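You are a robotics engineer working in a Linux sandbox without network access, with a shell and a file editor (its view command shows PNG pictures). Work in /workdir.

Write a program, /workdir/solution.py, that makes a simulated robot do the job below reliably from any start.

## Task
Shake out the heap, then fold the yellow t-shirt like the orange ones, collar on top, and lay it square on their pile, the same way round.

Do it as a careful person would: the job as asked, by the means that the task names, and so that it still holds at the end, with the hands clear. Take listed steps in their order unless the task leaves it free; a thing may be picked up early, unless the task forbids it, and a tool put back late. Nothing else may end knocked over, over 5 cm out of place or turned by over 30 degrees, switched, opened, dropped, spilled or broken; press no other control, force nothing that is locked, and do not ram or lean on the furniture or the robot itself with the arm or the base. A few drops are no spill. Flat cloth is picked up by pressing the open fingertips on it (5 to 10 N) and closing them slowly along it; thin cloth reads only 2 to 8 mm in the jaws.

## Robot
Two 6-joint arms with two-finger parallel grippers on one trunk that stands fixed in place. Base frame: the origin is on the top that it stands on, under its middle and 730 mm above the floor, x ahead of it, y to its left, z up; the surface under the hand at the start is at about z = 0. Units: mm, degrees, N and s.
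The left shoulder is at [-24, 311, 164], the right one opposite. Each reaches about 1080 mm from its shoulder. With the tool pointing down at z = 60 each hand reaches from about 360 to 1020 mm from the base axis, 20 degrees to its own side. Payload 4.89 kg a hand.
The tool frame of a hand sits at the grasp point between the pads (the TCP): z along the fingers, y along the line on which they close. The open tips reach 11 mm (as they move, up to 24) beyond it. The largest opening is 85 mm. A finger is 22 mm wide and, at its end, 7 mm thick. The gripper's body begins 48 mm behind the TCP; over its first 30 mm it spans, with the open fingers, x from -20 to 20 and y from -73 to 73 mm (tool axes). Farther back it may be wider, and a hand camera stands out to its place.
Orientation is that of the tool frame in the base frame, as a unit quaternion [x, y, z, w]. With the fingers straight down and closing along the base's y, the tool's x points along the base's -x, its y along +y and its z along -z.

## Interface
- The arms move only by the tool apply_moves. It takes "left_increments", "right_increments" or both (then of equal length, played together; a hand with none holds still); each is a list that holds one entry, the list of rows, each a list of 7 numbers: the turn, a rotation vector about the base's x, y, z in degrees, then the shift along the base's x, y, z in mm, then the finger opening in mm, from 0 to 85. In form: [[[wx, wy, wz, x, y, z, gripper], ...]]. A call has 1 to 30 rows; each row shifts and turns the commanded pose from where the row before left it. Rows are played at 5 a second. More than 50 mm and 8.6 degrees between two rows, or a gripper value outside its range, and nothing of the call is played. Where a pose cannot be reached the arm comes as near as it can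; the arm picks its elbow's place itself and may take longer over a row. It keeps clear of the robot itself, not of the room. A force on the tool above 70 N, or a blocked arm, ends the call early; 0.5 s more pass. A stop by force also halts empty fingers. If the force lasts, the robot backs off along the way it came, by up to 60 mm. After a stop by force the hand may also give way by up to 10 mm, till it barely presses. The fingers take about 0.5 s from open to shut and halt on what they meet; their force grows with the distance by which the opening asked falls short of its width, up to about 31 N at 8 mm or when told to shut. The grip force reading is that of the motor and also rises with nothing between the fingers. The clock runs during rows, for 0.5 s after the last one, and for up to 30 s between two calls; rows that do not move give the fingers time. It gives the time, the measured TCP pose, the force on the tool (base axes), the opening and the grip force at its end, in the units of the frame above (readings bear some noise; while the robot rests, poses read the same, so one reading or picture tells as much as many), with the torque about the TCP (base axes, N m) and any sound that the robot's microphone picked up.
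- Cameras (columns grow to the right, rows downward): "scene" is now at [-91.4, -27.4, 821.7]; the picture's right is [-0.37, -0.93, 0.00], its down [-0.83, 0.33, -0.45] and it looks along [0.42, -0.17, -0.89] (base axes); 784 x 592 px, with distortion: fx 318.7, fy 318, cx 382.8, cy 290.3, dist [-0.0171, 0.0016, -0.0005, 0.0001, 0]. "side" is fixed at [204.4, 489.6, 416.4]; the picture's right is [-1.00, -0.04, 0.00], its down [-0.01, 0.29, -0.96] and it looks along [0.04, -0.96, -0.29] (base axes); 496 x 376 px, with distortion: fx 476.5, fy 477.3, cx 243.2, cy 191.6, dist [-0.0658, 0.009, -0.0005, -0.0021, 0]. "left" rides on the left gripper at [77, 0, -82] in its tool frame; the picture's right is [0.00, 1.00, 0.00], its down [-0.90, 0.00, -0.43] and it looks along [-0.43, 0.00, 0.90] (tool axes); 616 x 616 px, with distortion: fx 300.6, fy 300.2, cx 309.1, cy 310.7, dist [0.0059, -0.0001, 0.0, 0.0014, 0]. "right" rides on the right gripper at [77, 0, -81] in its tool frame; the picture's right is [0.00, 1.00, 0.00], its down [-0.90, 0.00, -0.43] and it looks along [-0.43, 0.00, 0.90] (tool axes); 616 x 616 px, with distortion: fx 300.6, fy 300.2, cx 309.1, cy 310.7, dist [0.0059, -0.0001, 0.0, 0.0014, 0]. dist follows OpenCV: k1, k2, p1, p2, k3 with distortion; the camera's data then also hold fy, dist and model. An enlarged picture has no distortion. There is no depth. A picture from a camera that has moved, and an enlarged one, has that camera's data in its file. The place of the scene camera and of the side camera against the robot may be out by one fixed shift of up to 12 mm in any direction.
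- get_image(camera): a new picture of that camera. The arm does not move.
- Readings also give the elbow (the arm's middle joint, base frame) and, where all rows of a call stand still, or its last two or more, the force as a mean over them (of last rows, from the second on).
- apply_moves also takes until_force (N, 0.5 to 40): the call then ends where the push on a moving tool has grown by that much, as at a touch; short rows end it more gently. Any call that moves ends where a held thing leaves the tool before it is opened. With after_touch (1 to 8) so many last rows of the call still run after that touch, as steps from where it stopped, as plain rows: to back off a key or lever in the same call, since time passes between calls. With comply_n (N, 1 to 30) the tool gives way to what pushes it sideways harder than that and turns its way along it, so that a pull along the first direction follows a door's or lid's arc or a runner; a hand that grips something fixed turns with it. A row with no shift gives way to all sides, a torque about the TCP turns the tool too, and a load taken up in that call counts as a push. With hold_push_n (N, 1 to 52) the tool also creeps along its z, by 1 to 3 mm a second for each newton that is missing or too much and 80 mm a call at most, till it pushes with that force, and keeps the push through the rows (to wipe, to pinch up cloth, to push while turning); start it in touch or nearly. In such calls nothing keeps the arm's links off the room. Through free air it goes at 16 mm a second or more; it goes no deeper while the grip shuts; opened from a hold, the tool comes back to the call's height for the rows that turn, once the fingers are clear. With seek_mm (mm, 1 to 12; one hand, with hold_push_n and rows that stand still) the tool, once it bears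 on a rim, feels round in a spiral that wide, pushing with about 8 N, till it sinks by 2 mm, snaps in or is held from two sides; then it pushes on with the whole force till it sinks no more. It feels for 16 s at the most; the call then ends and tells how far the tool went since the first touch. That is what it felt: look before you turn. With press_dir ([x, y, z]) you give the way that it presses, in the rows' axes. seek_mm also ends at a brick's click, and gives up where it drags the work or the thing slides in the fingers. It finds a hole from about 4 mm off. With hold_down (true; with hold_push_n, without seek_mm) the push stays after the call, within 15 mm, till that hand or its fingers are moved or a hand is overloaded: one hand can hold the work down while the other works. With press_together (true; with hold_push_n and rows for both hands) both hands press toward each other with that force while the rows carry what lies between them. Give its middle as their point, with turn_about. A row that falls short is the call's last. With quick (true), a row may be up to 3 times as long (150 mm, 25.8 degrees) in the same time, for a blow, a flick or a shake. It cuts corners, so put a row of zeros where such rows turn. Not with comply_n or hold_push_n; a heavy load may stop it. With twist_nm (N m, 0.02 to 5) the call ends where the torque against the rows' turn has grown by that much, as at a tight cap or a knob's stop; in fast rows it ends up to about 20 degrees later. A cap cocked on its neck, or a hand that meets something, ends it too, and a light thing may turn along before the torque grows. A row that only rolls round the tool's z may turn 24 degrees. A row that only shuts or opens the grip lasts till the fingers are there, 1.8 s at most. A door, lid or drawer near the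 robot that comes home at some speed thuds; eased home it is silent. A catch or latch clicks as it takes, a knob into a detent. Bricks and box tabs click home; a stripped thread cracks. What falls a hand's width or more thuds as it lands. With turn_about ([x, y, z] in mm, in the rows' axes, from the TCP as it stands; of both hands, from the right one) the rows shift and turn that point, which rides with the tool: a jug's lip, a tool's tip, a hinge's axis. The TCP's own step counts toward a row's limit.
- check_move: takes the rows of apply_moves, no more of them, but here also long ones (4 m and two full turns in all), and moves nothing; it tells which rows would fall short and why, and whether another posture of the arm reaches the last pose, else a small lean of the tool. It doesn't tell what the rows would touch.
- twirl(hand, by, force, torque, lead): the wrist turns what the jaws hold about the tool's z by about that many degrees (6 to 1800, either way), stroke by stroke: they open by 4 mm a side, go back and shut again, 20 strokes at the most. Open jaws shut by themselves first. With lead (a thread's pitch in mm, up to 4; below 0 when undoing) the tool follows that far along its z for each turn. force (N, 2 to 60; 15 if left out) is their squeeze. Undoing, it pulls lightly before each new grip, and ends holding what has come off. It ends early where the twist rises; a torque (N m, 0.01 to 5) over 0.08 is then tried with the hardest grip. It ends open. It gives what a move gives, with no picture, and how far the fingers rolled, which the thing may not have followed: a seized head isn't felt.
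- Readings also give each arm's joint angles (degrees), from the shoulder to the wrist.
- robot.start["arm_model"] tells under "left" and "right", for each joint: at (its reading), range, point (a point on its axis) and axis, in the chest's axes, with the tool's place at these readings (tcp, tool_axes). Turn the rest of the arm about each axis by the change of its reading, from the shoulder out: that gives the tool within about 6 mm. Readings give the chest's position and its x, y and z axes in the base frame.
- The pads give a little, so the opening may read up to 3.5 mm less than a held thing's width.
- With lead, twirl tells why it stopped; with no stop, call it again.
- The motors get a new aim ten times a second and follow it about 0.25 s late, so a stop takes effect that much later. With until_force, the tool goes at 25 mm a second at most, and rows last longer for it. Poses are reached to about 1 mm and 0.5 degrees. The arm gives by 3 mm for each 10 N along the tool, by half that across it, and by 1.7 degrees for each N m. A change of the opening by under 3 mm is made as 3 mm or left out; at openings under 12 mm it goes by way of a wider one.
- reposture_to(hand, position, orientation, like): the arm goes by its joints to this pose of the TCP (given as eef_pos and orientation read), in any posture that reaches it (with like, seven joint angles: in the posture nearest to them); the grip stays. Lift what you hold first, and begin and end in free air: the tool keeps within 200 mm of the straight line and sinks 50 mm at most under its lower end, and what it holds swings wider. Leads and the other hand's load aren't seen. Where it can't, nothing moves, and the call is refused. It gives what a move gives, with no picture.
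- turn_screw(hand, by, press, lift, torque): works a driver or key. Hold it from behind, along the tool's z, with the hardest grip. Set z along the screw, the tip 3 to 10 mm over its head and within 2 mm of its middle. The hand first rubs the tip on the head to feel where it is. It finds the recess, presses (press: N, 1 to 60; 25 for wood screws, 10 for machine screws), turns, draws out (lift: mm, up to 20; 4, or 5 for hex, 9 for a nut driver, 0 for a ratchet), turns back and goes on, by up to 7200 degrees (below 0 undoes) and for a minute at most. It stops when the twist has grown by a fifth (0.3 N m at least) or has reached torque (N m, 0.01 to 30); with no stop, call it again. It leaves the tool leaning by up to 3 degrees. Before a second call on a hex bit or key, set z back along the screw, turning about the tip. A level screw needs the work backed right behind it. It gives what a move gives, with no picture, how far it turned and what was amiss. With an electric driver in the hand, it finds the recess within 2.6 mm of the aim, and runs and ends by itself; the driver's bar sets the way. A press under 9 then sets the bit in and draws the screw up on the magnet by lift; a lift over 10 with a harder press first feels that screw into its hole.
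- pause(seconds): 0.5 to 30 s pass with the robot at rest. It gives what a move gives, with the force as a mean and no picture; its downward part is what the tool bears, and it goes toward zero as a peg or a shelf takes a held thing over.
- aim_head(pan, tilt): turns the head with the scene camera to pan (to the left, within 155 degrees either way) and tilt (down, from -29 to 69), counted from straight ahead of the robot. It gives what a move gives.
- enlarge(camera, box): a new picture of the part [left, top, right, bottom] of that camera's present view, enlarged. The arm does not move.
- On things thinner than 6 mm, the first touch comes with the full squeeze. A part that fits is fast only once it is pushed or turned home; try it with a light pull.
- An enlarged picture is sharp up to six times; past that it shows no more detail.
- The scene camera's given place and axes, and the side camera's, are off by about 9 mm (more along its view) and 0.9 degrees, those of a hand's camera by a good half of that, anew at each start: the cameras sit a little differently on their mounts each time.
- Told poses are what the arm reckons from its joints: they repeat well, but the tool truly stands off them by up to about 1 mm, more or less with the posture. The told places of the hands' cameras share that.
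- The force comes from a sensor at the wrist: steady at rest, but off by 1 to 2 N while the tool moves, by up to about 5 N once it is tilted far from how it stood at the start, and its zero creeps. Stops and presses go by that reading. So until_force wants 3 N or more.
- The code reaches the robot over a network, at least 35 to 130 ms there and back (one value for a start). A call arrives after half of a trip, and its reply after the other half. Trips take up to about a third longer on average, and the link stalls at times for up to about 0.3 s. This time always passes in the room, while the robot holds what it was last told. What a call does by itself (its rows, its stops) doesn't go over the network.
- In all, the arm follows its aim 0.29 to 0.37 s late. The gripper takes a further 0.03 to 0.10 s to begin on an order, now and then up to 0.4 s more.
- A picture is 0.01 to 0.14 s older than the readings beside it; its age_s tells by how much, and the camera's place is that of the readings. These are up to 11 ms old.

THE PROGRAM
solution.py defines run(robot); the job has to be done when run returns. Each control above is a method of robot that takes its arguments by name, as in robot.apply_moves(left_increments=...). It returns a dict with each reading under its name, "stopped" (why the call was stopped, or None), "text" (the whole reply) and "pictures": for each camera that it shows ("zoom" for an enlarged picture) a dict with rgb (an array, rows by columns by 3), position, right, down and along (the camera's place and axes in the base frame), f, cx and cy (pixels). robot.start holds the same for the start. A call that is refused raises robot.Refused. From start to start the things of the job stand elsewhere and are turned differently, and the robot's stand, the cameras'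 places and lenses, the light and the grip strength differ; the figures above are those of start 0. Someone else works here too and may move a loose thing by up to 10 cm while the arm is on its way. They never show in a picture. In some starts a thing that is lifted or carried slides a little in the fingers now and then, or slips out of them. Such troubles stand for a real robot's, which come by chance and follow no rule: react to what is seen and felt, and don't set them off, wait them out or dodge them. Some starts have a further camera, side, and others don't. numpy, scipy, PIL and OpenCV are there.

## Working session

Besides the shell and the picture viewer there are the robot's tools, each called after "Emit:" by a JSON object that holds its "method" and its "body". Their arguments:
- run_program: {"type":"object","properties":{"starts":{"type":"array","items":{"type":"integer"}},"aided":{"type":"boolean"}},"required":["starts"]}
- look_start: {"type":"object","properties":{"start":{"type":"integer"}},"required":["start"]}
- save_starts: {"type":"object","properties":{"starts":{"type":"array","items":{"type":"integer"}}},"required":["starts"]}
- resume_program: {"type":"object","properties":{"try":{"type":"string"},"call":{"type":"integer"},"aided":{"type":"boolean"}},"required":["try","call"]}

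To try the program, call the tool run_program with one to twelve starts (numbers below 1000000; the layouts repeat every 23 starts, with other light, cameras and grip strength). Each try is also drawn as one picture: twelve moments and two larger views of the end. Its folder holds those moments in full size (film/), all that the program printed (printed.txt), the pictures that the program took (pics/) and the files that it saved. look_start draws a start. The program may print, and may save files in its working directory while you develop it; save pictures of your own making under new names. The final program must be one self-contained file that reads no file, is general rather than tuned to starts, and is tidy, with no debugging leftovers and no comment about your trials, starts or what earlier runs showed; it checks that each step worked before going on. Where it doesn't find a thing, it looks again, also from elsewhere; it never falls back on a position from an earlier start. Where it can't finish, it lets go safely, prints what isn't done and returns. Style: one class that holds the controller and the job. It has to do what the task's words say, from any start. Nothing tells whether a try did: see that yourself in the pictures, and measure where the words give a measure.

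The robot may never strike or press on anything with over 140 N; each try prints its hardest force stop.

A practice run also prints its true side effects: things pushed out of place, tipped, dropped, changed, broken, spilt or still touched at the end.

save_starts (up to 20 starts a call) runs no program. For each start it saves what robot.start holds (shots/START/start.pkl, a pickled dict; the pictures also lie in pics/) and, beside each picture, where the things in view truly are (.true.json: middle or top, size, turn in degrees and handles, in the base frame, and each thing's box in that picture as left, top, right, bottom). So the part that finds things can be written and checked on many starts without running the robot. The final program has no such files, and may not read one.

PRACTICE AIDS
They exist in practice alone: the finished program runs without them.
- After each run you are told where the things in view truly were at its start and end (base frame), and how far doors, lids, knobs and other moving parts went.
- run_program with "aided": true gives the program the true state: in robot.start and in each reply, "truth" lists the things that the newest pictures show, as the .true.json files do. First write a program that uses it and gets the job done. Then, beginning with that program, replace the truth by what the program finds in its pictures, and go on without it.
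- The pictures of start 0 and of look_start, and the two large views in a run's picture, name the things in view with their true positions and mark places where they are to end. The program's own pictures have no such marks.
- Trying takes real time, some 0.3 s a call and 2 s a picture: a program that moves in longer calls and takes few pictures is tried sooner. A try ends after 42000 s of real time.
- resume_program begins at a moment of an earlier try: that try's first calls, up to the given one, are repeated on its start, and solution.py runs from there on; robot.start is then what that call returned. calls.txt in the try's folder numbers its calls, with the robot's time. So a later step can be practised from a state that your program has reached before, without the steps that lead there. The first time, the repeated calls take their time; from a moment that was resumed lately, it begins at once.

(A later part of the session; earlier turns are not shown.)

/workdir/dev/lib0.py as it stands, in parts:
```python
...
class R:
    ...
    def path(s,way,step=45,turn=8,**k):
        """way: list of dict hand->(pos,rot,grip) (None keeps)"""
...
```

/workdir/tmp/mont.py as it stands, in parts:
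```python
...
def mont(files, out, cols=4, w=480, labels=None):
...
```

```bash
cd /workdir; cat dev/survey.py dev/mock.py dev/build.py dev/ids.py tmp/t1.py tmp/geo.py tmp/mont.py; cat dev/layouts.json
```

```text
    # ---------------------------------------------------------------- the room

    def table_edge(self, pictures, axis, sign, across):
        """Where the wood ends and a wall begins, along a base axis."""
        scores = []
        for picture in pictures:
            logs, known = self.top_view(picture)
            hue = 2.5 * logs[..., 1] - 1.5 * logs[..., 0] - logs[..., 2]
            lane = (self.map_xy[..., 1 - axis] > across[0]) & (self.map_xy[..., 1 - axis] < across[1])
            hue = np.where(known & lane & (hue < 0.4), hue, np.nan)
            step = np.roll(hue, 6 * sign, axis) - np.roll(hue, -6 * sign, axis)
            line = np.roll(logs[..., 1], -5 * sign, axis) - logs[..., 1]
            scores.append(np.clip(step, -0.2, 0.2) + 0.15 * np.clip(line, 0, 0.4))
        scores = np.concatenate(scores, 1 - axis)
        profile = np.nansum(scores, 1 - axis) / np.maximum(np.isfinite(scores).sum(1 - axis), 60)
        places = self.map_xy[:, 0, 0] if axis == 0 else self.map_xy[0, :, 1]
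        profile[sign * places < 400] = 0
        if profile.max() < 0.06:
            raise Trouble("the edge of the table is not in view")
        near = (np.abs(places - places[profile.argmax()]) < 20) & (profile > 0.6 * profile.max())
        return float(np.average(places[near], weights=profile[near]))

    def find_walls(self, pictures):
        self.wall_x = self.table_edge(pictures, 0, 1, (-520, 150))
        self.wall_y = self.table_edge(pictures, 1, -1, (220, self.wall_x - 30))

    def find_pile(self, picture, height):
        """Middle, heading of the collar end and size (length, width) of the top orange shirt."""
        colours = self.colours(picture, height)
        pile = self.filled(self.largest(self.morph(self.morph(colours["orange"], cv2.MORPH_OPEN, 7), cv2.MORPH_CLOSE, 5)))
        inside = self.morph(pile, cv2.MORPH_ERODE, 5)
        sun, hills = colours["white"] & inside, colours["green"] & inside
        hidden = self.morph(pile, cv2.MORPH_DILATE, 5) & ~colours["known"]
        if pile.sum() * MAP_STEP ** 2 < 25000 or min(sun.sum(), hills.sum()) < 50 or hidden.sum() > 30:
            raise Trouble("the pile is not in full view")
        collar = heading(self.map_xy[sun].mean(0) - self.map_xy[hills].mean(0))
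        return self.fit_box(pile, collar)

    def fit_box(self, mask, guess):
        """Middle, heading and size of the rectangle that fits a mask's straight sides best."""
        edge = self.outline(mask)
        best = None
        for angle in guess + np.arange(-15, 15.1, 0.5):
            frame = np.stack([direction(angle), direction(angle + 90)])
            local = edge @ frame.T
            low, high = np.percentile(local, [2, 98], axis=0)
            middle, sides, error = (low + high) / 2, np.zeros((2, 2)), 0.0
            for axis in (0, 1):
                straight = np.abs(local[:, 1 - axis] - middle[1 - axis]) < 0.4 * (high - low)[1 - axis]
                for end, half in enumerate((local[:, axis] < middle[axis], local[:, axis] >= middle[axis])):
                    values = np.append(local[straight & half, axis], (low, high)[end][axis])
                    sides[end, axis] = np.median(values)
                    error += np.abs(values - sides[end, axis]).mean()
            if best is None or error < best[0]:
                best = error, sides.mean(0) @ frame, float(wrap(angle)), sides[1] - sides[0]
        return best[1:]

    def find_other_heap(self, picture):
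        blue = self.largest(self.morph(self.colours(picture, 20.0)["blue"] & (self.map_xy[..., 1] < self.wall_y + 1200),
                                       cv2.MORPH_OPEN, 7))
        if blue.sum() * MAP_STEP ** 2 > 8000:
            middle, radius = cv2.minEnclosingCircle(self.outline(blue).astype(np.float32))
            self.obstacles["other heap"] = (np.array(middle), 0.9 * radius, 125.0)

"""Rough local stand-in for the robot: PBD single-sheet cloth, flat-shaded pictures. Only for catching bugs."""
import numpy as np, cv2, pickle, json, time, os, math
from scipy.spatial.transform import Rotation as Rot
import sys; sys.path.insert(0,'/workdir/tmp')
from geo import project, ray
HALF=[(0,0),(165,0),(165,285),(205,262),(250,372),(165,440),(62,470),(0,462)]
POLY=np.array(HALF+[(-a,b) for a,b in HALF[::-1][1:-1]],np.float32)
class Refused(Exception): pass
class Cloth:
    def __init__(s,h=22.):
        from scipy.spatial import Delaunay
        pts=[]
        for a,b in zip(POLY,np.roll(POLY,-1,0)):
            n=max(1,round(np.linalg.norm(b-a)/h)); pts+=[a+(b-a)*i/n for i in range(n)]
        for j,v in enumerate(np.arange(0,500,h*.866)):
            for u in np.arange(-300,300,h)+h/2*(j%2):
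                if cv2.pointPolygonTest(POLY,(float(u),float(v)),True)>h*.55: pts.append((u,v))
        s.uv=np.array(pts,float); T=Delaunay(s.uv).simplices
        ar=lambda t:(s.uv[t[1]]-s.uv[t[0]])[0]*(s.uv[t[2]]-s.uv[t[0]])[1]-(s.uv[t[1]]-s.uv[t[0]])[1]*(s.uv[t[2]]-s.uv[t[0]])[0]
        s.T=np.array([t if ar(t)>0 else t[::-1] for t in T if cv2.pointPolygonTest(POLY,tuple(map(float,s.uv[t].mean(0))),True)>1])
        E={}
        for t in s.T:
            for i in range(3): E.setdefault(tuple(sorted((t[i],t[(i+1)%3]))),[]).append(t[(i+2)%3])
        s.E=np.array(list(E)); s.L=np.linalg.norm(s.uv[s.E[:,0]]-s.uv[s.E[:,1]],axis=1)
        import scipy.sparse as sp
        n=len(s.uv); m=len(s.E)
        s.D=sp.csr_matrix((np.r_[np.ones(m),-np.ones(m)],(np.r_[np.arange(m),np.arange(m)],np.r_[s.E[:,0],s.E[:,1]])),shape=(m,n))
        r=[];c=[];v=[];k=0
        for e,o in E.items():
            if len(o)==2:
                ids=[*e,*o]; w=np.linalg.svd(np.vstack([s.uv[ids].T-s.uv[ids].mean(0)[:,None],np.ones(4)]))[2][-1]
                r+=[k]*4;c+=ids;v+=list(w);k+=1
        B=sp.csr_matrix((v,(r,c)),shape=(k,n)); s.K=(B.T@B).tocsr()
        s.dt=1/100; s.ks=60.; s.kb=0.25; s.pins={}; s.fac={}
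        s.key=[int(np.argmin(np.linalg.norm(s.uv-p,axis=1))) for p in [(-165,0),(165,0),(-250,372),(250,372),(0,462)]]
        s.layer=np.zeros(n); s.t=0
    def solver(s,ids):
        import scipy.sparse as sp, scipy.sparse.linalg as sl
        k=tuple(ids)
        if k not in s.fac:
            d=np.ones(len(s.uv)); d[list(ids)]+=300
            s.fac={k:sl.splu((sp.diags(d)+s.ks*s.D.T@s.D+s.kb*s.K).tocsc())}
        return s.fac[k]
    def step(s,targets,floor,wx,wy):
        s.t+=s.dt; x0=s.x; s.v*=0.975; s.v[:,2]-=9810*s.dt
        y=x0+s.v*s.dt; ids=[i for h in s.pins for i in s.pins[h][0]]; S=s.solver(ids); x=y.copy(); f=floor(x0)+2
        ext=np.zeros_like(x) if not hasattr(s,'ext') else s.ext
        for it in range(6):
            d=s.D@x; d*=(s.L/np.maximum(np.linalg.norm(d,axis=1),1e-6))[:,None]
            rhs=y+s.ks*(s.D.T@d)+ext
            for h,(I,off) in s.pins.items(): rhs[I]+=300*(targets[h]+off)
            x=S.solve(rhs)
            ext[:,2]=np.maximum(ext[:,2]+(f-x[:,2]),0)
            t=ext[:,:2]-(x-x0)[:,:2]; n=np.linalg.norm(t,axis=1); ext[:,:2]=t*np.minimum(1,0.7*ext[:,2]/np.maximum(n,1e-9))[:,None]
        s.ext=ext; x[:,0]=np.minimum(x[:,0],wx-2); x[:,1]=np.maximum(x[:,1],wy+2); x[:,2]=np.maximum(x[:,2],f-3)
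        s.v=(x-x0)/s.dt; s.x=x; up=x[:,2]>f+12; s.layer[up]=s.t
class Mock:
    Refused=Refused
    def __init__(s,start,out=None,aided=True,seed=0,slips=()):
        s.out=out; s.aided=aided; s.n=0; s.rng=np.random.default_rng(seed+start); s.slips=list(slips)
        if out: os.makedirs(out,exist_ok=True); os.system(f'rm -f {out}/*.png')
        s.start=pickle.load(open(f'/workdir/shots/{start}/start.pkl','rb')); st=s.start
        s.L=json.load(open('/workdir/dev/layouts.json'))[str(start%23)]
        s.wx,s.wy=s.L['wall']; s.p={};s.R={};s.g={};s.mount={}; s.clock=0.
        for h in('left','right'):
            s.p[h]=np.array(st[h+'_eef_pos']); s.R[h]=Rot.from_quat(st[h+'_orientation']).as_matrix(); s.g[h]=85.
            c=st['pictures'][h]; s.mount[h]={k:s.R[h].T@(c[k]-(s.p[h] if k=='position' else 0)) for k in('position','right','down','along')}
        c=s.c=Cloth(); hc=np.array(s.L['heap']); a=s.rng.uniform(0,6.28)
        q=(c.uv-[0,235])@np.array([[np.cos(a),np.sin(a)],[-np.sin(a),np.cos(a)]])
        c.x=np.c_[q*0.38+hc,45+40*np.sin(q[:,0]/22)*np.cos(q[:,1]/25)]; c.v=np.zeros_like(c.x); s.asleep=True; s.rest=0
        s.F={h:np.zeros(3) for h in s.p}
        if aided: s.start['truth']=s.truth()
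    def floor(s,x):
        px,py,a=s.L['pile']; a=np.radians(a); d=x[:,:2]-[px,py]; u=d@[np.cos(a),np.sin(a)]; v=d@[-np.sin(a),np.cos(a)]
        return 47*np.clip(np.minimum(135-abs(u),120-abs(v))/14,0,1)
    def truth(s):
        c=s.c; k=c.x[c.key].round().tolist(); px,py,a=s.L['pile']
        return [dict(name='yellow t-shirt',centre=c.x.mean(0).round().tolist(),own_corners=k[:4],neck=k[4],lies_open=0.5),dict(name='folded orange t-shirt',centre=[px,py,37],yaw=a-90,size=[215,244,21])]
    def tip(s,h): return s.p[h]+24*s.R[h][:,2]
    def read(s,stopped=None):
        r=dict(stopped=stopped,text='',clock=round(s.clock,1),pictures={})
        for h in s.p:
            r[h+'_eef_pos']=s.p[h].round(1).tolist(); r[h+'_orientation']=Rot.from_matrix(s.R[h]).as_quat().round(3).tolist(); r[h+'_force']=s.F[h].tolist()
            r[h+'_finger_gap']=max(s.g[h],3.5) if h in s.c.pins else s.g[h]; r[h+'_grasp_force']=20. if s.g[h]<1 else 0.
        return r
    def sim(s,T,a=None):
        c=s.c; b={h:s.tip(h) for h in s.p}; a=a or b; n=round(T/c.dt); s.clock+=T
        if c.pins: s.asleep=False; s.rest=0
        if s.asleep: return
        for i in range(n): c.step({h:a[h]+(b[h]-a[h])*(i+1)/n for h in b},s.floor,s.wx,s.wy)
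        s.rest+=T
        if s.rest>1.2: s.asleep=True; c.v*=0
    def apply_moves(s,left_increments=None,right_increments=None,quick=False,until_force=None,hold_push_n=None,press_dir=None,**kw):
        rows={h:np.array(r[0],float) for h,r in(('left',left_increments),('right',right_increments)) if r is not None}
        n={len(r) for r in rows.values()}; k=3 if quick else 1
        assert len(n)==1 and 1<=max(n)<=30 and not(quick and hold_push_n)
        for r in rows.values():
            assert np.isfinite(r).all()
            if np.linalg.norm(r[:,:3],axis=1).max()>8.6*k or np.linalg.norm(r[:,3:6],axis=1).max()>50*k or r[:,6].min()<0 or r[:,6].max()>85: raise Refused('row too long')
        stopped=None; c=s.c
        for i in range(max(n)):
            a={h:s.tip(h) for h in s.p}; T=0.2
            for h,r in rows.items():
                s.p[h]=s.p[h]+r[i,3:6]; R=Rot.from_rotvec(r[i,:3],degrees=True).as_matrix(); s.R[h]=R@s.R[h]
                if h in c.pins: c.pins[h]=(c.pins[h][0],c.pins[h][1]@R.T)
                if hold_push_n: s.p[h][2]-=np.clip(s.tip(h)[2]-s.floor(s.tip(h)[None])[0]-2,0,4)
                if until_force: T=max(T,np.linalg.norm(r[i,3:6])/25)
                if r[i,6]<1 and s.g[h]>=1:
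                    t=s.tip(h); d=c.x-t; I=np.where((np.hypot(d[:,0],d[:,1])<21)&(d[:,2]>-(25 if t[2]<100 else 10))&(d[:,2]<60))[0]
                    if len(I): c.pins[h]=(I,d[I]*[1,1,0])
                if r[i,6]>8: c.pins.pop(h,None)
                if not r[i,:6].any() and r[i,6]!=s.g[h]: T=0.5
                s.g[h]=r[i,6]
            s.sim(T,a)
            if s.slips and s.clock>s.slips[0] and c.pins and c.x[:,2].max()>150:
                s.slips.pop(0); c.pins.pop(list(c.pins)[0]); stopped='the held thing left the tool'; break
            if until_force and len(c.pins)==2:
                (I,o),(J,p)=c.pins['left'],c.pins['right']
                if (np.linalg.norm(c.x[I][:,None]-c.x[J],axis=-1)-np.linalg.norm(c.uv[I][:,None]-c.uv[J],axis=-1)).max()>4: stopped='touch'; break
        s.sim(0.5); s.n+=1
        return s.read(stopped)
    def pause(s,seconds): s.sim(seconds); s.n+=1; return s.read()
    def aim_head(s,pan,tilt): s.sim(1.); s.n+=1; return s.read()
    def check_move(s,**k): return s.read()
    def render(s,cam):
        p=dict(s.start['pictures'][cam])
        if cam in s.p:
            for k,v in s.mount[cam].items(): p[k]=s.R[cam]@v+(s.p[cam] if k=='position' else 0)
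        H,W=p['rgb'].shape[:2]; im=np.zeros((H,W,3),np.uint8); im[:]=(150,130,100)
        def poly(P,col,sub=1):
            P=np.array(P,float)
            if sub>1: P=np.vstack([a+(b-a)*np.arange(sub)[:,None]/sub for a,b in zip(P,np.roll(P,-1,0))])
            q=P-p['position']; z=q@p['along']; P=P[z>0.35*np.linalg.norm(q,axis=1)]
            if len(P)>2: cv2.fillPoly(im,[(project(p,P)*8).astype(np.int32)],col,shift=3)
        for i in range(8):
            for j in range(12):
                x0,y0=s.wx-93.75*i,s.wy+100*j; poly([(x0,y0,0),(x0-94,y0,0),(x0-94,y0+100,0),(x0,y0+100,0)],(125,92,72))
        px,py,a=s.L['pile']; a=np.radians(a); M=np.array([[np.cos(a),np.sin(a)],[-np.sin(a),np.cos(a)]])
        def pp(P,z,col): poly(np.c_[np.array(P)@M+[px,py],np.full(len(P),z)],col,6)
        box=lambda a,b:[(a,b),(a,-b),(-a,-b),(-a,b)]; circ=lambda x,y,r:[(x+r*np.cos(t),y+r*np.sin(t)) for t in np.arange(0,6.28,.4)]
        pp(box(150,125),6,(215,215,215))
        for z in(10,20,30,40): pp(box(122,107),z,(205,125,78))
        pp(circ(-10,0,30),45,(240,238,235)); pp([(-20,0),(-90,55),(-90,-55)],45,(85,112,90))
        for z,r in((0,125),(60,90),(110,40)): poly([(*q,z) for q in circ(s.wx-148,s.wy+993,r)],(70,90,130))
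        c=s.c; X=c.x[c.T]; nrm=np.cross(X[:,1]-X[:,0],X[:,2]-X[:,0]); front=((p['position']-X[:,0])*nrm).sum(1)>0
        fl=s.floor(c.x); order=np.argsort(np.maximum((c.x[:,2]-fl)[c.T].mean(1),12)*1e3+c.layer[c.T].mean(1))
        U=(project(p,c.x)*8).astype(np.int32); ok=((c.x-p['position'])@p['along']>30)[c.T].all(1); m=c.uv[c.T].mean(1)
        for t in order:
            if not ok[t]: continue
            col=(190,160,72)
            if front[t]:
                if np.hypot(m[t,0],m[t,1]-338)<30: col=(240,238,235)
                elif 258<m[t,1]<328-abs(m[t,0])*1.2: col=(85,112,90)
            cv2.fillConvexPoly(im,U[c.T[t]],col,shift=3)
        for h in s.p:
            for k in np.arange(8,260,14):
                for side in(-1,1):
                    q=s.tip(h)-s.R[h][:,2]*(k+(10 if s.g[h]>70 else 0))+s.R[h][:,1]*side*((s.g[h]/2+5) if k<90 else 15); z=(q-p['position'])@p['along']
                    if z>45: cv2.circle(im,tuple(project(p,q).astype(int).tolist()),int(p['f']*(9 if k<100 else 30)/z),(35,34,33),-1)
        p['rgb']=np.clip(im+s.rng.normal(0,2,im.shape),0,255).astype(np.uint8); return p
    def get_image(s,camera):
        p=s.render(camera); s.n+=1; s.clock+=0.1; r=s.read(); r['pictures']={camera:p}
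        if s.aided: r['truth']=s.truth()
        if s.out: cv2.imwrite(f'{s.out}/{s.n:03d}_{camera}.png',p['rgb'][:,:,::-1])
        return r
    def enlarge(s,camera,box):
        r=s.get_image(camera); r['pictures']={'zoom':r['pictures'][camera]}; return r
import sys
parts=sys.argv[2:]
open(sys.argv[1],'w').write(''.join(open(f'/workdir/dev/{p}.py').read() for p in parts))
IDS={0: (388.5, 381.1, 319), 1: (387.7, 350.8, 352), 2: (561.1, 366.7, 396), 3: (385.8, 510.5, 357), 4: (386.6, 340.1, 380), 5: (475.2, 357.1, 326), 6: (388.0, 424.3, 412), 7: (558.3, 405.9, 362), 8: (560.0, 379.4, 317), 9: (560.8, 485.1, 315), 10: (474.3, 414.7, 347), 11: (473.6, 468.6, 319), 12: (560.7, 330.0, 349), 13: (474.5, 461.6, 317), 14: (386.4, 329.0, 326), 15: (561.0, 474.0, 315), 16: (388.6, 340.4, 380), 17: (474.7, 381.3, 352), 18: (387.2, 309.4, 333), 19: (474.6, 337.3, 370), 20: (385.3, 453.9, 375), 21: (470.9, 440.0, 356), 22: (557.0, 455.9, 315), 23: (474.0, 334.5, 384), 24: (388.2, 374.9, 364), 25: (559.4, 346.2, 344)}
def start_id(st):
    k=(st["left_eef_pos"][0],st["right_eef_pos"][0],round(st["pictures"]["scene"]["f"]))
    return min(IDS,key=lambda i:sum(abs(a-b) for a,b in zip(IDS[i],k)))
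import sys,pickle,json,time; sys.path[:0]=['tmp','dev']
from lib import *; from geo import load_pic; from mont import mont
class Fake:
    def __init__(s,i): s.start=pickle.load(open(f'shots/{i}/start.pkl','rb'))
L=json.load(open('dev/layouts.json')); ims=[]
for i in [0,1,2]:
    f=ShirtFolder(Fake(i)); f.camera_mount={h:np.array([77,0,-82]) for h in HANDS}
    for h in HANDS:
        b,r,room=f.arm(h,f.pose(h)); print(h,f.pose(h).round(1),b[13].round(),f.state[h+'_elbow'],175-room[3]/3,f.state[h+'_joint angles'][6],f.crowding(h,f.pose(h)))
for i in range(26):
    f=ShirtFolder(Fake(i)); P=f.state['pictures']
    print(i,[(f.axes(f.pose(h)).T@(P[h]['position']-f.state[h+'_eef_pos'])).round() for h in HANDS],[round(float(np.degrees(np.arccos(-P[h]['along'][2])))) for h in HANDS],P['left']['f'],end=' ')
    try: f.find_walls([P['left'],P['right']]); print(round(f.wall_x),round(f.wall_y),L[str(i%23)]['wall'])
    except Trouble as e: print(e)
for i in [0,5,6,9,10,12,14,15,2,3,7,8]:
    f=ShirtFolder(Fake(i)); d=f'runs/005_start{i}/pics/'; l,r=load_pic(d+'003_left.png'),load_pic(d+'004_right.png')
    for p in(l,r): p['last_row']=350
    t=time.time(); f.find_walls([l,r]); t1=time.time()
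    try: pile=f.find_pile(l,42.); 
    except Trouble as e: pile=[0,0,0]
    t2=time.time(); f.find_other_heap(l)
    print(i,round(f.wall_x),round(f.wall_y),[np.round(x) for x in pile],L[str(i)]['pile'],[np.round(x) for x in f.obstacles['other heap']],round(t1-t,2),round(t2-t1,2))
    c=f.colours(l,42.); im=np.zeros(MAP_SHAPE+(3,),np.uint8); im[c['known']]=60
    for k,col in dict(yellow=(0,255,255),green=(0,160,0),white=(255,255,255),orange=(0,120,255),blue=(255,0,0)).items(): im[c[k]]=col
    ims.append(im[30:380,20:520])
mont(ims,'tmp/m1.png',4,400)
import numpy as np, cv2, pickle, json
def load_pic(path):
    d=json.load(open(path.replace('.png','.json')))
    p={k:(np.array(v) if isinstance(v,list) else v) for k,v in d.items()}
    p['rgb']=cv2.imread(path)[:,:,::-1].copy()
    return p
def project(p,P):
    P=np.asarray(P,float)-p['position']
    z=P@p['along']; x=P@p['right']/z; y=P@p['down']/z
    if 'dist' in p:
        k1,k2,p1,p2,k3=p['dist']; r2=x*x+y*y
        g=1+k1*r2+k2*r2*r2+k3*r2**3
        x,y=x*g+2*p1*x*y+p2*(r2+2*x*x), y*g+p1*(r2+2*y*y)+2*p2*x*y
    u=p['f']*x+p['cx']; v=p.get('fy',p['f'])*y+p['cy']
    u=np.where(z>1,u,-1e4)
    return np.stack([u,v],-1)
def ray(p,uv):
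    uv=np.asarray(uv,float).reshape(-1,1,2)
    K=np.array([[p['f'],0,p['cx']],[0,p.get('fy',p['f']),p['cy']],[0,0,1]])
    n=cv2.undistortPoints(uv,K,np.array(p.get('dist',np.zeros(5)),float)).reshape(-1,2)
    return n[:,:1]*p['right']+n[:,1:]*p['down']+p['along']
def onplane(p,uv,z=0):
    d=ray(p,uv); t=(z-p['position'][2])/d[:,2]
    return p['position']+d*t[:,None]
def ortho(p,z=0,xr=(-250,750),yr=(-850,750),s=1.5,grid=True):
    xs=np.arange(xr[1],xr[0],-s); ys=np.arange(yr[1],yr[0],-s)
    Y,X=np.meshgrid(ys,xs)
    uv=project(p,np.stack([X,Y,np.full_like(X,z)],-1)).astype(np.float32)
    im=cv2.remap(p['rgb'][:,:,::-1],uv[...,0],uv[...,1],cv2.INTER_LINEAR)
    if grid:
        o=im.copy()
        for x in range(-1000,1000,100):
            r=int((xr[1]-x)/s); cv2.line(o,(0,r),(im.shape[1],r),(255,255,255),1); cv2.putText(im,str(x),(2,r-2),0,0.4,(0,255,255),1)
        for y in range(-1000,1000,100):
            c=int((yr[1]-y)/s); cv2.line(o,(c,0),(c,im.shape[0]),(255,255,255),1); cv2.putText(im,str(y),(c+2,im.shape[0]-4),0,0.4,(0,255,255),1)
        im=cv2.addWeighted(im,0.8,o,0.2,0)
    return im
import sys, cv2, numpy as np
def mont(files, out, cols=4, w=480, labels=None):
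    ims=[]
    for i,f in enumerate(files):
        im=cv2.imread(f) if isinstance(f,str) else f
        h=int(im.shape[0]*w/im.shape[1]); im=cv2.resize(im,(w,h),interpolation=cv2.INTER_AREA)
        cv2.putText(im,str(labels[i]) if labels else (f[-28:] if isinstance(f,str) else str(i)),(4,16),0,0.5,(0,255,255),1)
        ims.append(im)
    H=max(i.shape[0] for i in ims)
    ims=[np.pad(i,((0,H-i.shape[0]),(0,0),(0,0))) for i in ims]
    while len(ims)%cols: ims.append(np.zeros_like(ims[0]))
    cv2.imwrite(out,np.vstack([np.hstack(ims[i:i+cols]) for i in range(0,len(ims),cols)]))
if __name__=='__main__':
    mont(sys.argv[4:],sys.argv[1],int(sys.argv[2]),int(sys.argv[3]))
{"0": {"wall": [650.0, -660.0], "heap": [283.0, -137.0], "type": "A", "pile": [248.0, 127.0, 2.0]}, "1": {"wall": [500.0, -710.0], "heap": [113.0, -169.0], "type": "B", "pile": [65, 215, -2]}, "2": {"wall": [650.0, -660.0], "heap": [263.0, -119.0], "type": "B", "pile": [274.0, 109.0, 2.0]}, "3": {"wall": [650.0, -660.0], "heap": [263.0, -119.0], "type": "B", "pile": [232.0, 190.0, 0.0]}, "4": {"wall": [500.0, -710.0], "heap": [113.0, -169.0], "type": "B", "pile": [60, 200, 0]}, "5": {"wall": [650.0, -660.0], "heap": [283.0, -137.0], "type": "A", "pile": [241.0, 142.0, 8.0]}, "6": {"wall": [650.0, -660.0], "heap": [283.0, -137.0], "type": "A", "pile": [193, 220, 0]}, "7": {"wall": [650.0, -660.0], "heap": [263.0, -119.0], "type": "B", "pile": [207, 169, 3]}, "8": {"wall": [650.0, -660.0], "heap": [263.0, -119.0], "type": "B", "pile": [230.0, 216.0, -4.0]}, "9": {"wall": [650.0, -660.0], "heap": [283.0, -137.0], "type": "A", "pile": [226, 205, 15]}, "10": {"wall": [650.0, -660.0], "heap": [283.0, -137.0], "type": "A", "pile": [244.0, 128.0, 0.0]}, "11": {"wall": [600.0, -710.0], "heap": [233.0, -187.0],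 "type": "A", "pile": [135, 210, 3]}, "12": {"wall": [650.0, -660.0], "heap": [283.0, -137.0], "type": "A", "pile": [237, 152, 2]}, "13": {"wall": [600.0, -610.0], "heap": [233.0, -87.0], "type": "A", "pile": [160, 215, 3]}, "14": {"wall": [650.0, -660.0], "heap": [283.0, -137.0], "type": "A", "pile": [267.0, 136.0, -1.0]}, "15": {"wall": [650.0, -660.0], "heap": [283.0, -137.0], "type": "A", "pile": [217, 193, 3]}, "16": {"wall": [650.0, -660.0], "heap": [283.0, -137.0], "type": "A", "pile": [225.0, 174.0, 1.0]}, "17": {"wall": [650.0, -660.0], "heap": [263.0, -119.0], "type": "B", "pile": [236.0, 183.0, -6.0]}, "18": {"wall": [600.0, -710.0], "heap": [213.0, -169.0], "type": "B", "pile": [140, 210, 0]}, "19": {"wall": [600.0, -710.0], "heap": [233.0, -187.0], "type": "A", "pile": [140, 210, 0]}, "20": {"wall": [650.0, -660.0], "heap": [263.0, -119.0], "type": "B", "pile": [218.0, 207.0, 4.0]}, "21": {"wall": [600.0, -610.0], "heap": [213.0, -69.0], "type": "B", "pile": [160, 215, 0]}, "22": {"wall": [650.0, -610.0], "heap": [283.0, -87.0], "type": "A", "pile": [219.0, 180.0, 9.0]}}
```

View /workdir/start0/pics/000_scene.png

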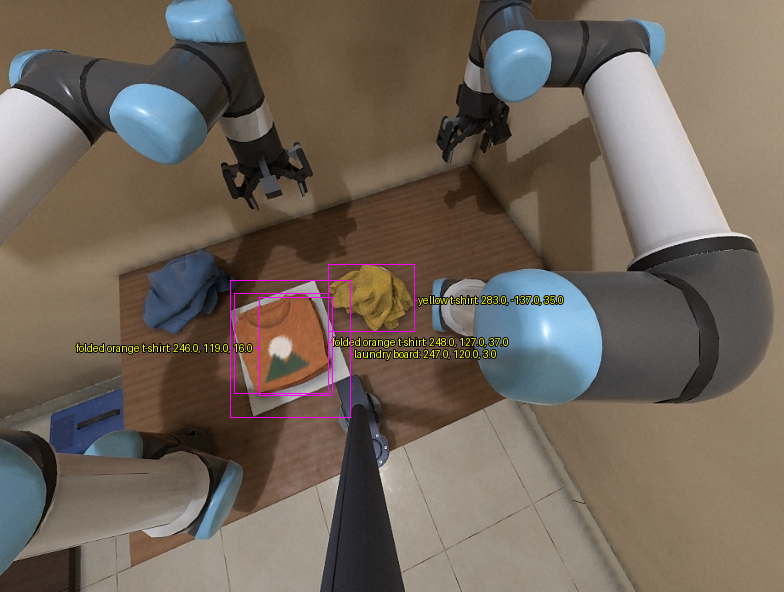

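```bash
cd /workdir; ls runs/005_start0 runs/005_start0/* runs/004_start0/*; cat dev/e2.py dev/lib0.py; cat runs/005_start0/calls.txt; cat shots/0/pics/000_scene.true.json | head -c 3000
```

```text
runs/004_start0/calls.txt
runs/004_start0/film.png
runs/004_start0/printed.txt
runs/004_start0/solution.py
runs/005_start0/calls.txt
runs/005_start0/film.png
runs/005_start0/printed.txt
runs/005_start0/solution.py

runs/004_start0/film:
00_0s.png
01_0s.png
02_4s.png
03_4s.png
04_10s.png
05_10s.png
06_14s.png
07_14s.png
08_16s.png
09_16s.png
10_16s.png
11_16s.png

runs/004_start0/pics:
000_left.json
000_left.png
000_right.json
000_right.png
000_scene.json
000_scene.png
000_side.json
000_side.png
003_left.json
003_left.png
004_scene.json
004_scene.png
007_right.json
007_right.png
011_scene.json
011_scene.png
012_side.json
012_side.png
014_scene.json
014_scene.png

runs/005_start0:
calls.txt
film
film.png
pics
printed.txt
solution.py

runs/005_start0/film:
00_0s.png
01_3s.png
02_3s.png
03_8s.png
04_8s.png
05_15s.png
06_15s.png
07_16s.png
08_16s.png
09_21s.png
10_21s.png
11_21s.png

runs/005_start0/pics:
000_left.json
000_left.png
000_right.json
000_right.png
000_scene.json
000_scene.png
000_side.json
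000_side.png
003_left.json
003_left.png
004_right.json
004_right.png
005_scene.json
005_scene.png
007_right.json
007_right.png
014_scene.json
014_scene.png
015_right.json
015_right.png
016_side.json
016_side.png
018_scene.json
018_scene.png
019_left.json
019_left.png
def ext(g): return 11+(math.sqrt(57.15**2-(g/2-5)**2)-43.1)*13/14
def run(robot):
    s=R(robot); sid=start_id(robot.start); print('START',sid,'wall',time.time())
    # opening, press depth, close rows, yaw, quick lift, shake
    V={0:(60,1,3,0,0,0),5:(40,1,3,0,1,0),6:(40,-1,1,0,1,1),9:(60,1,3,0,1,2),10:(30,2,3,0,1,0),12:(40,1,3,90,1,1),14:(50,-3,2,0,1,2),15:(85,1,4,0,1,0),
       2:(40,1,3,0,1,1),3:(60,1,3,0,1,2),7:(40,1,2,90,1,0),8:(30,1,1,0,1,1)}
    g,depth,nc,yaw,quick,shake=V[sid]
    Y=[t for t in robot.start['truth'] if 'yellow' in t['name']][0]
    c=np.array(Y['centre'],float); p=np.array(Y['own_corners'][2],float); u=(c-p)[:2]; u/=np.linalg.norm(u); p[:2]+=12*u
    s.call('aim_head',pan=-20,tilt=62)
    s.path([{'left':([330,120,430],down(0)),'right':([420,-400,430],down(0))}])
    s.pic('left'); s.pic('right'); s.pic('scene')
    s.path([{'left':([400,330,430],down(0)),'right':([p[0],p[1],200],down(yaw),g)}])
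    s.pic('right')
    print('wall',time.time())
    s.path([{'right':([p[0],p[1],45],None)},{'right':([p[0],p[1],ext(g)-depth],None),'n':2}])
    way=[{'right':([p[0],p[1],ext(g*(1-(i+1)/nc))-depth+0.3*(i+1)],None,g*(1-(i+1)/nc))} for i in range(nc)]+[{'right':([p[0],p[1],24-depth+0.3*(nc+2)],None,0)}]
    s.path(way)
    way=[{'right':([300,-200,300],None),'step':100 if quick else 45},{'right':([400,-400,670],down(0)),'step':100 if quick else 45,'turn':24 if quick else 8}]
    if shake==1: way+=[{'right':([400,-400,670-d],None),'step':150} for d in (0,120,120,0,0,120,120,0,0)]
    if shake==2: way+=[{'right':([400,-400+d,650],None),'step':150} for d in (0,120,120,0,0,120,120,0,0)]
    s.path(way,quick=bool(quick))
    s.call('aim_head',pan=-35,tilt=45)
    s.pic('scene'); s.truth(); s.pic('right'); s.pic('side')
    s.path([{'right':([400,-400,600],None)},{'right':([480,60,80],None)}])
    s.pic('scene'); s.truth(); s.pic('left')
    print('wall',time.time())
import time, math
import numpy as np, cv2
from scipy.spatial.transform import Rotation as Rot, Slerp
HANDS=('left','right')
DOWN=Rot.from_quat([0,1,0,0])
def down(yaw=0,): return Rot.from_euler('z',yaw,degrees=True)*DOWN
def frame(z,y):
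    z=np.array(z,float); z/=np.linalg.norm(z); y=np.array(y,float); y-=z*(y@z); y/=np.linalg.norm(y)
    return Rot.from_matrix(np.stack([np.cross(y,z),y,z],1))
class R:
    def __init__(s,robot):
        s.robot=robot; s.st=dict(robot.start); s.t0=time.time()
        s.grip={h:(85 if s.st[h+'_finger_gap']>80 else 0 if s.st[h+'_finger_gap']<15 else s.st[h+'_finger_gap']) for h in HANDS}
    def pos(s,h): return np.array(s.st[h+'_eef_pos'],float)
    def rot(s,h): return Rot.from_quat(s.st[h+'_orientation'])
    def call(s,name,**k):
        t=time.time(); r=getattr(s.robot,name)(**k)
        s.st.update(r)
        if name in('apply_moves','pause','reposture_to'):
            print(f"[{name} real {time.time()-t:.1f} clock {r.get('clock')}] stop={r.get('stopped')} pics={list(r.get('pictures',{}))}")
            for h in HANDS: print('    ',h,r.get(h+'_eef_pos'),'F',r.get(h+'_force'),'gap',r.get(h+'_finger_gap'),r.get(h+'_grasp_force'),'q',r.get(h+'_joint angles'))
        else: print(f"[{name} {k} real {time.time()-t:.1f}]")
        return r
    def pic(s,c): return s.call('get_image',camera=c)['pictures'][c]
    def truth(s):
        for t in s.st.get('truth',[]):
            if 'yellow' in t['name']: print('  TRUTH',t)
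    def path(s,way,step=45,turn=8,**k):
        """way: list of dict hand->(pos,rot,grip) (None keeps)"""
        hs=[h for h in HANDS if any(h in w for w in way)]
        cur={h:(s.pos(h),s.rot(h)) for h in hs}; rows={h:[] for h in hs}
        for w in way:
            n=w.get('n',1); tg={}
            for h in hs:
                p,r,g=(list(w.get(h,(None,)))+[None,None])[:3]
                p=cur[h][0] if p is None else np.array(p,float); r=cur[h][1] if r is None else r
                tg[h]=(p,r,s.grip[h] if g is None else g)
                n=max(n,math.ceil(np.linalg.norm(p-cur[h][0])/w.get('step',step)),math.ceil(np.degrees((r*cur[h][1].inv()).magnitude())/w.get('turn',turn)))
            for h in hs:
                p,r,g=tg[h]; dv=np.degrees((r*cur[h][1].inv()).as_rotvec())/n; dp=(p-cur[h][0])/n
                for i in range(n): rows[h].append([float(x) for x in (*dv,*dp,s.grip[h]+(g-s.grip[h])*(i+1)/n)])
                cur[h]=(p,r); s.grip[h]=g
        N=len(rows[hs[0]])
        for i in range(0,N,30):
            r=s.call('apply_moves',**{h+'_increments':[rows[h][i:i+30]] for h in hs},**k)
            if r['stopped']: print(r['text']); break
        return r
1 1.1 s aim_head
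2 2.6 s apply_moves
3 2.7 s get_image
4 2.8 s get_image
5 2.9 s get_image
6 6.4 s apply_moves
7 6.5 s get_image
8 8.4 s apply_moves
9 10.9 s apply_moves
10 15.1 s apply_moves
11 16.3 s aim_head
12 16.4 s get_image
13 16.5 s get_image
14 16.6 s get_image
15 21.1 s apply_moves
16 21.2 s get_image
17 21.3 s get_image
{"time_s": 0.0, "things": [{"name": "yellow t-shirt", "centre": [283.0, -137.0, 35.0], "corners": [[183.0, -109.0, 6.0], [218.0, -234.0, 10.0], [368.0, -175.0, 10.0], [351.0, -28.0, 4.0]], "top_z": 128.0, "own_corners": [[288.0, -56.0, 2.0], [306.0, -132.0, 1.0], [185.0, -153.0, 1.0], [356.0, -76.0, 3.0]], "lies_open": 0.17, "neck": [230.0, -228.0, 2.0], "box": [328, 264, 414, 331]}, {"name": "folded orange t-shirt", "centre": [248.0, 127.0, 37.0], "size": [215.0, 244.0, 21.0], "yaw": -88.0, "tilt": 0, "foot_top_z": [27.0, 47.0], "box": [234, 293, 328, 393]}, {"name": "folded orange t-shirt", "centre": [246.0, 119.0, 16.0], "size": [215.0, 244.0, 21.0], "yaw": -90.0, "tilt": 0, "foot_top_z": [4.0, 28.0], "box": [259, 297, 332, 395]}, {"name": "laundry board", "centre": [247.0, 120.0, 3.0], "size": [250.0, 300.0, 6.0], "yaw": -89.0, "tilt": 0, "foot_top_z": [0.0, 6.0], "box": [230, 280, 350, 417]}]}
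```

```bash
cd /workdir; python3 - <<'E'
import sys; sys.path[:0]=['tmp']
from geo import *; from mont import mont
import glob
ims=[];lab=[]
for i in [0,5,6,9,10,12,2,3]:
    f=sorted(glob.glob(f'runs/005_start{i}/pics/*_scene.png'))
    for g in f[-2:]:
        im=cv2.imread(g); ims.append(im[60:460,140:640]); lab.append(g[8:])
mont(ims,'tmp/m1.png',4,480,lab)
E
grep -h TRUTH runs/005_start{0,5,6,9,2}/printed.txt | cut -c1-420
```

```text
  TRUTH {'name': 'yellow t-shirt', 'centre': [437.0, -396.0, 522.0], 'corners': [[395.0, -297.0, 482.0], [416.0, -459.0, 540.0], [505.0, -447.0, 532.0], [444.0, -280.0, 381.0]], 'top_z': 679.0, 'own_corners': [[372.0, -384.0, 497.0], [419.0, -394.0, 545.0], [387.0, -401.0, 642.0], [453.0, -310.0, 289.0]], 'lies_open': 0.1, 'neck': [396.0, -383.0, 421.0]}
  TRUTH {'name': 'yellow t-shirt', 'centre': [517.0, -34.0, 35.0], 'corners': [[497.0, -225.0, 19.0], [532.0, -213.0, 9.0], [544.0, 54.0, 45.0], [462.0, 68.0, 59.0]], 'top_z': 101.0, 'own_corners': [[442.0, -15.0, 19.0], [508.0, -7.0, 14.0], [468.0, 61.0, 58.0], [477.0, -103.0, 3.0]], 'lies_open': 0.2, 'neck': [464.0, -115.0, 19.0]}
  TRUTH {'name': 'yellow t-shirt', 'centre': [440.0, -396.0, 520.0], 'corners': [[391.0, -303.0, 479.0], [424.0, -463.0, 510.0], [514.0, -438.0, 538.0], [436.0, -282.0, 385.0]], 'top_z': 680.0, 'own_corners': [[373.0, -380.0, 495.0], [434.0, -400.0, 544.0], [383.0, -402.0, 620.0], [447.0, -309.0, 286.0]], 'lies_open': 0.1, 'neck': [404.0, -395.0, 411.0]}
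  TRUTH {'name': 'yellow t-shirt', 'centre': [515.0, -33.0, 32.0], 'corners': [[459.0, -172.0, 21.0], [515.0, -225.0, 7.0], [547.0, 59.0, 20.0], [455.0, 68.0, 50.0]], 'top_z': 94.0, 'own_corners': [[434.0, -26.0, 7.0], [510.0, -11.0, 22.0], [462.0, 59.0, 31.0], [461.0, -90.0, 1.0]], 'lies_open': 0.2, 'neck': [461.0, -130.0, 17.0]}
  TRUTH {'name': 'yellow t-shirt', 'centre': [437.0, -397.0, 512.0], 'corners': [[342.0, -358.0, 491.0], [455.0, -482.0, 564.0], [503.0, -449.0, 509.0], [462.0, -279.0, 375.0]], 'top_z': 673.0, 'own_corners': [[393.0, -376.0, 478.0], [426.0, -400.0, 536.0], [396.0, -403.0, 637.0], [465.0, -307.0, 275.0]], 'lies_open': 0.1, 'neck': [409.0, -377.0, 409.0]}
  TRUTH {'name': 'yellow t-shirt', 'centre': [510.0, -44.0, 33.0], 'corners': [[416.0, 5.0, 16.0], [496.0, -232.0, 17.0], [524.0, -231.0, 9.0], [505.0, 84.0, 33.0]], 'top_z': 99.0, 'own_corners': [[456.0, -31.0, 31.0], [504.0, -33.0, 24.0], [476.0, 60.0, 52.0], [499.0, -112.0, 1.0]], 'lies_open': 0.19, 'neck': [463.0, -126.0, 14.0]}
  TRUTH {'name': 'yellow t-shirt', 'centre': [430.0, -397.0, 491.0], 'corners': [[346.0, -335.0, 464.0], [435.0, -483.0, 552.0], [467.0, -487.0, 549.0], [441.0, -301.0, 254.0]], 'top_z': 652.0, 'own_corners': [[419.0, -357.0, 453.0], [428.0, -388.0, 521.0], [385.0, -401.0, 621.0], [443.0, -313.0, 244.0]], 'lies_open': 0.1, 'neck': [441.0, -353.0, 396.0]}
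  TRUTH {'name': 'yellow t-shirt', 'centre': [497.0, -38.0, 34.0], 'corners': [[461.0, 67.0, 59.0], [480.0, -228.0, 8.0], [511.0, -238.0, 7.0], [511.0, 86.0, 36.0]], 'top_z': 102.0, 'own_corners': [[480.0, -47.0, 10.0], [499.0, 1.0, 16.0], [468.0, 61.0, 58.0], [476.0, -142.0, 1.0]], 'lies_open': 0.18, 'neck': [493.0, -104.0, 12.0]}
  TRUTH {'name': 'yellow t-shirt', 'centre': [364.0, -394.0, 502.0], 'corners': [[264.0, -460.0, 371.0], [322.0, -486.0, 465.0], [420.0, -340.0, 551.0], [367.0, -307.0, 513.0]], 'top_z': 665.0, 'own_corners': [[432.0, -443.0, 497.0], [363.0, -413.0, 534.0], [409.0, -397.0, 631.0], [277.0, -444.0, 271.0]], 'lies_open': 0.1, 'neck': [354.0, -429.0, 391.0]}
  TRUTH {'name': 'yellow t-shirt', 'centre': [414.0, -35.0, 28.0], 'corners': [[254.0, -159.0, 8.0], [310.0, -246.0, 8.0], [507.0, 58.0, 59.0], [422.0, 97.0, 51.0]], 'top_z': 93.0, 'own_corners': [[489.0, -84.0, 1.0], [428.0, -34.0, 28.0], [491.0, 64.0, 47.0], [309.0, -243.0, 1.0]], 'lies_open': 0.27, 'neck': [404.0, -141.0, 24.0]}
```

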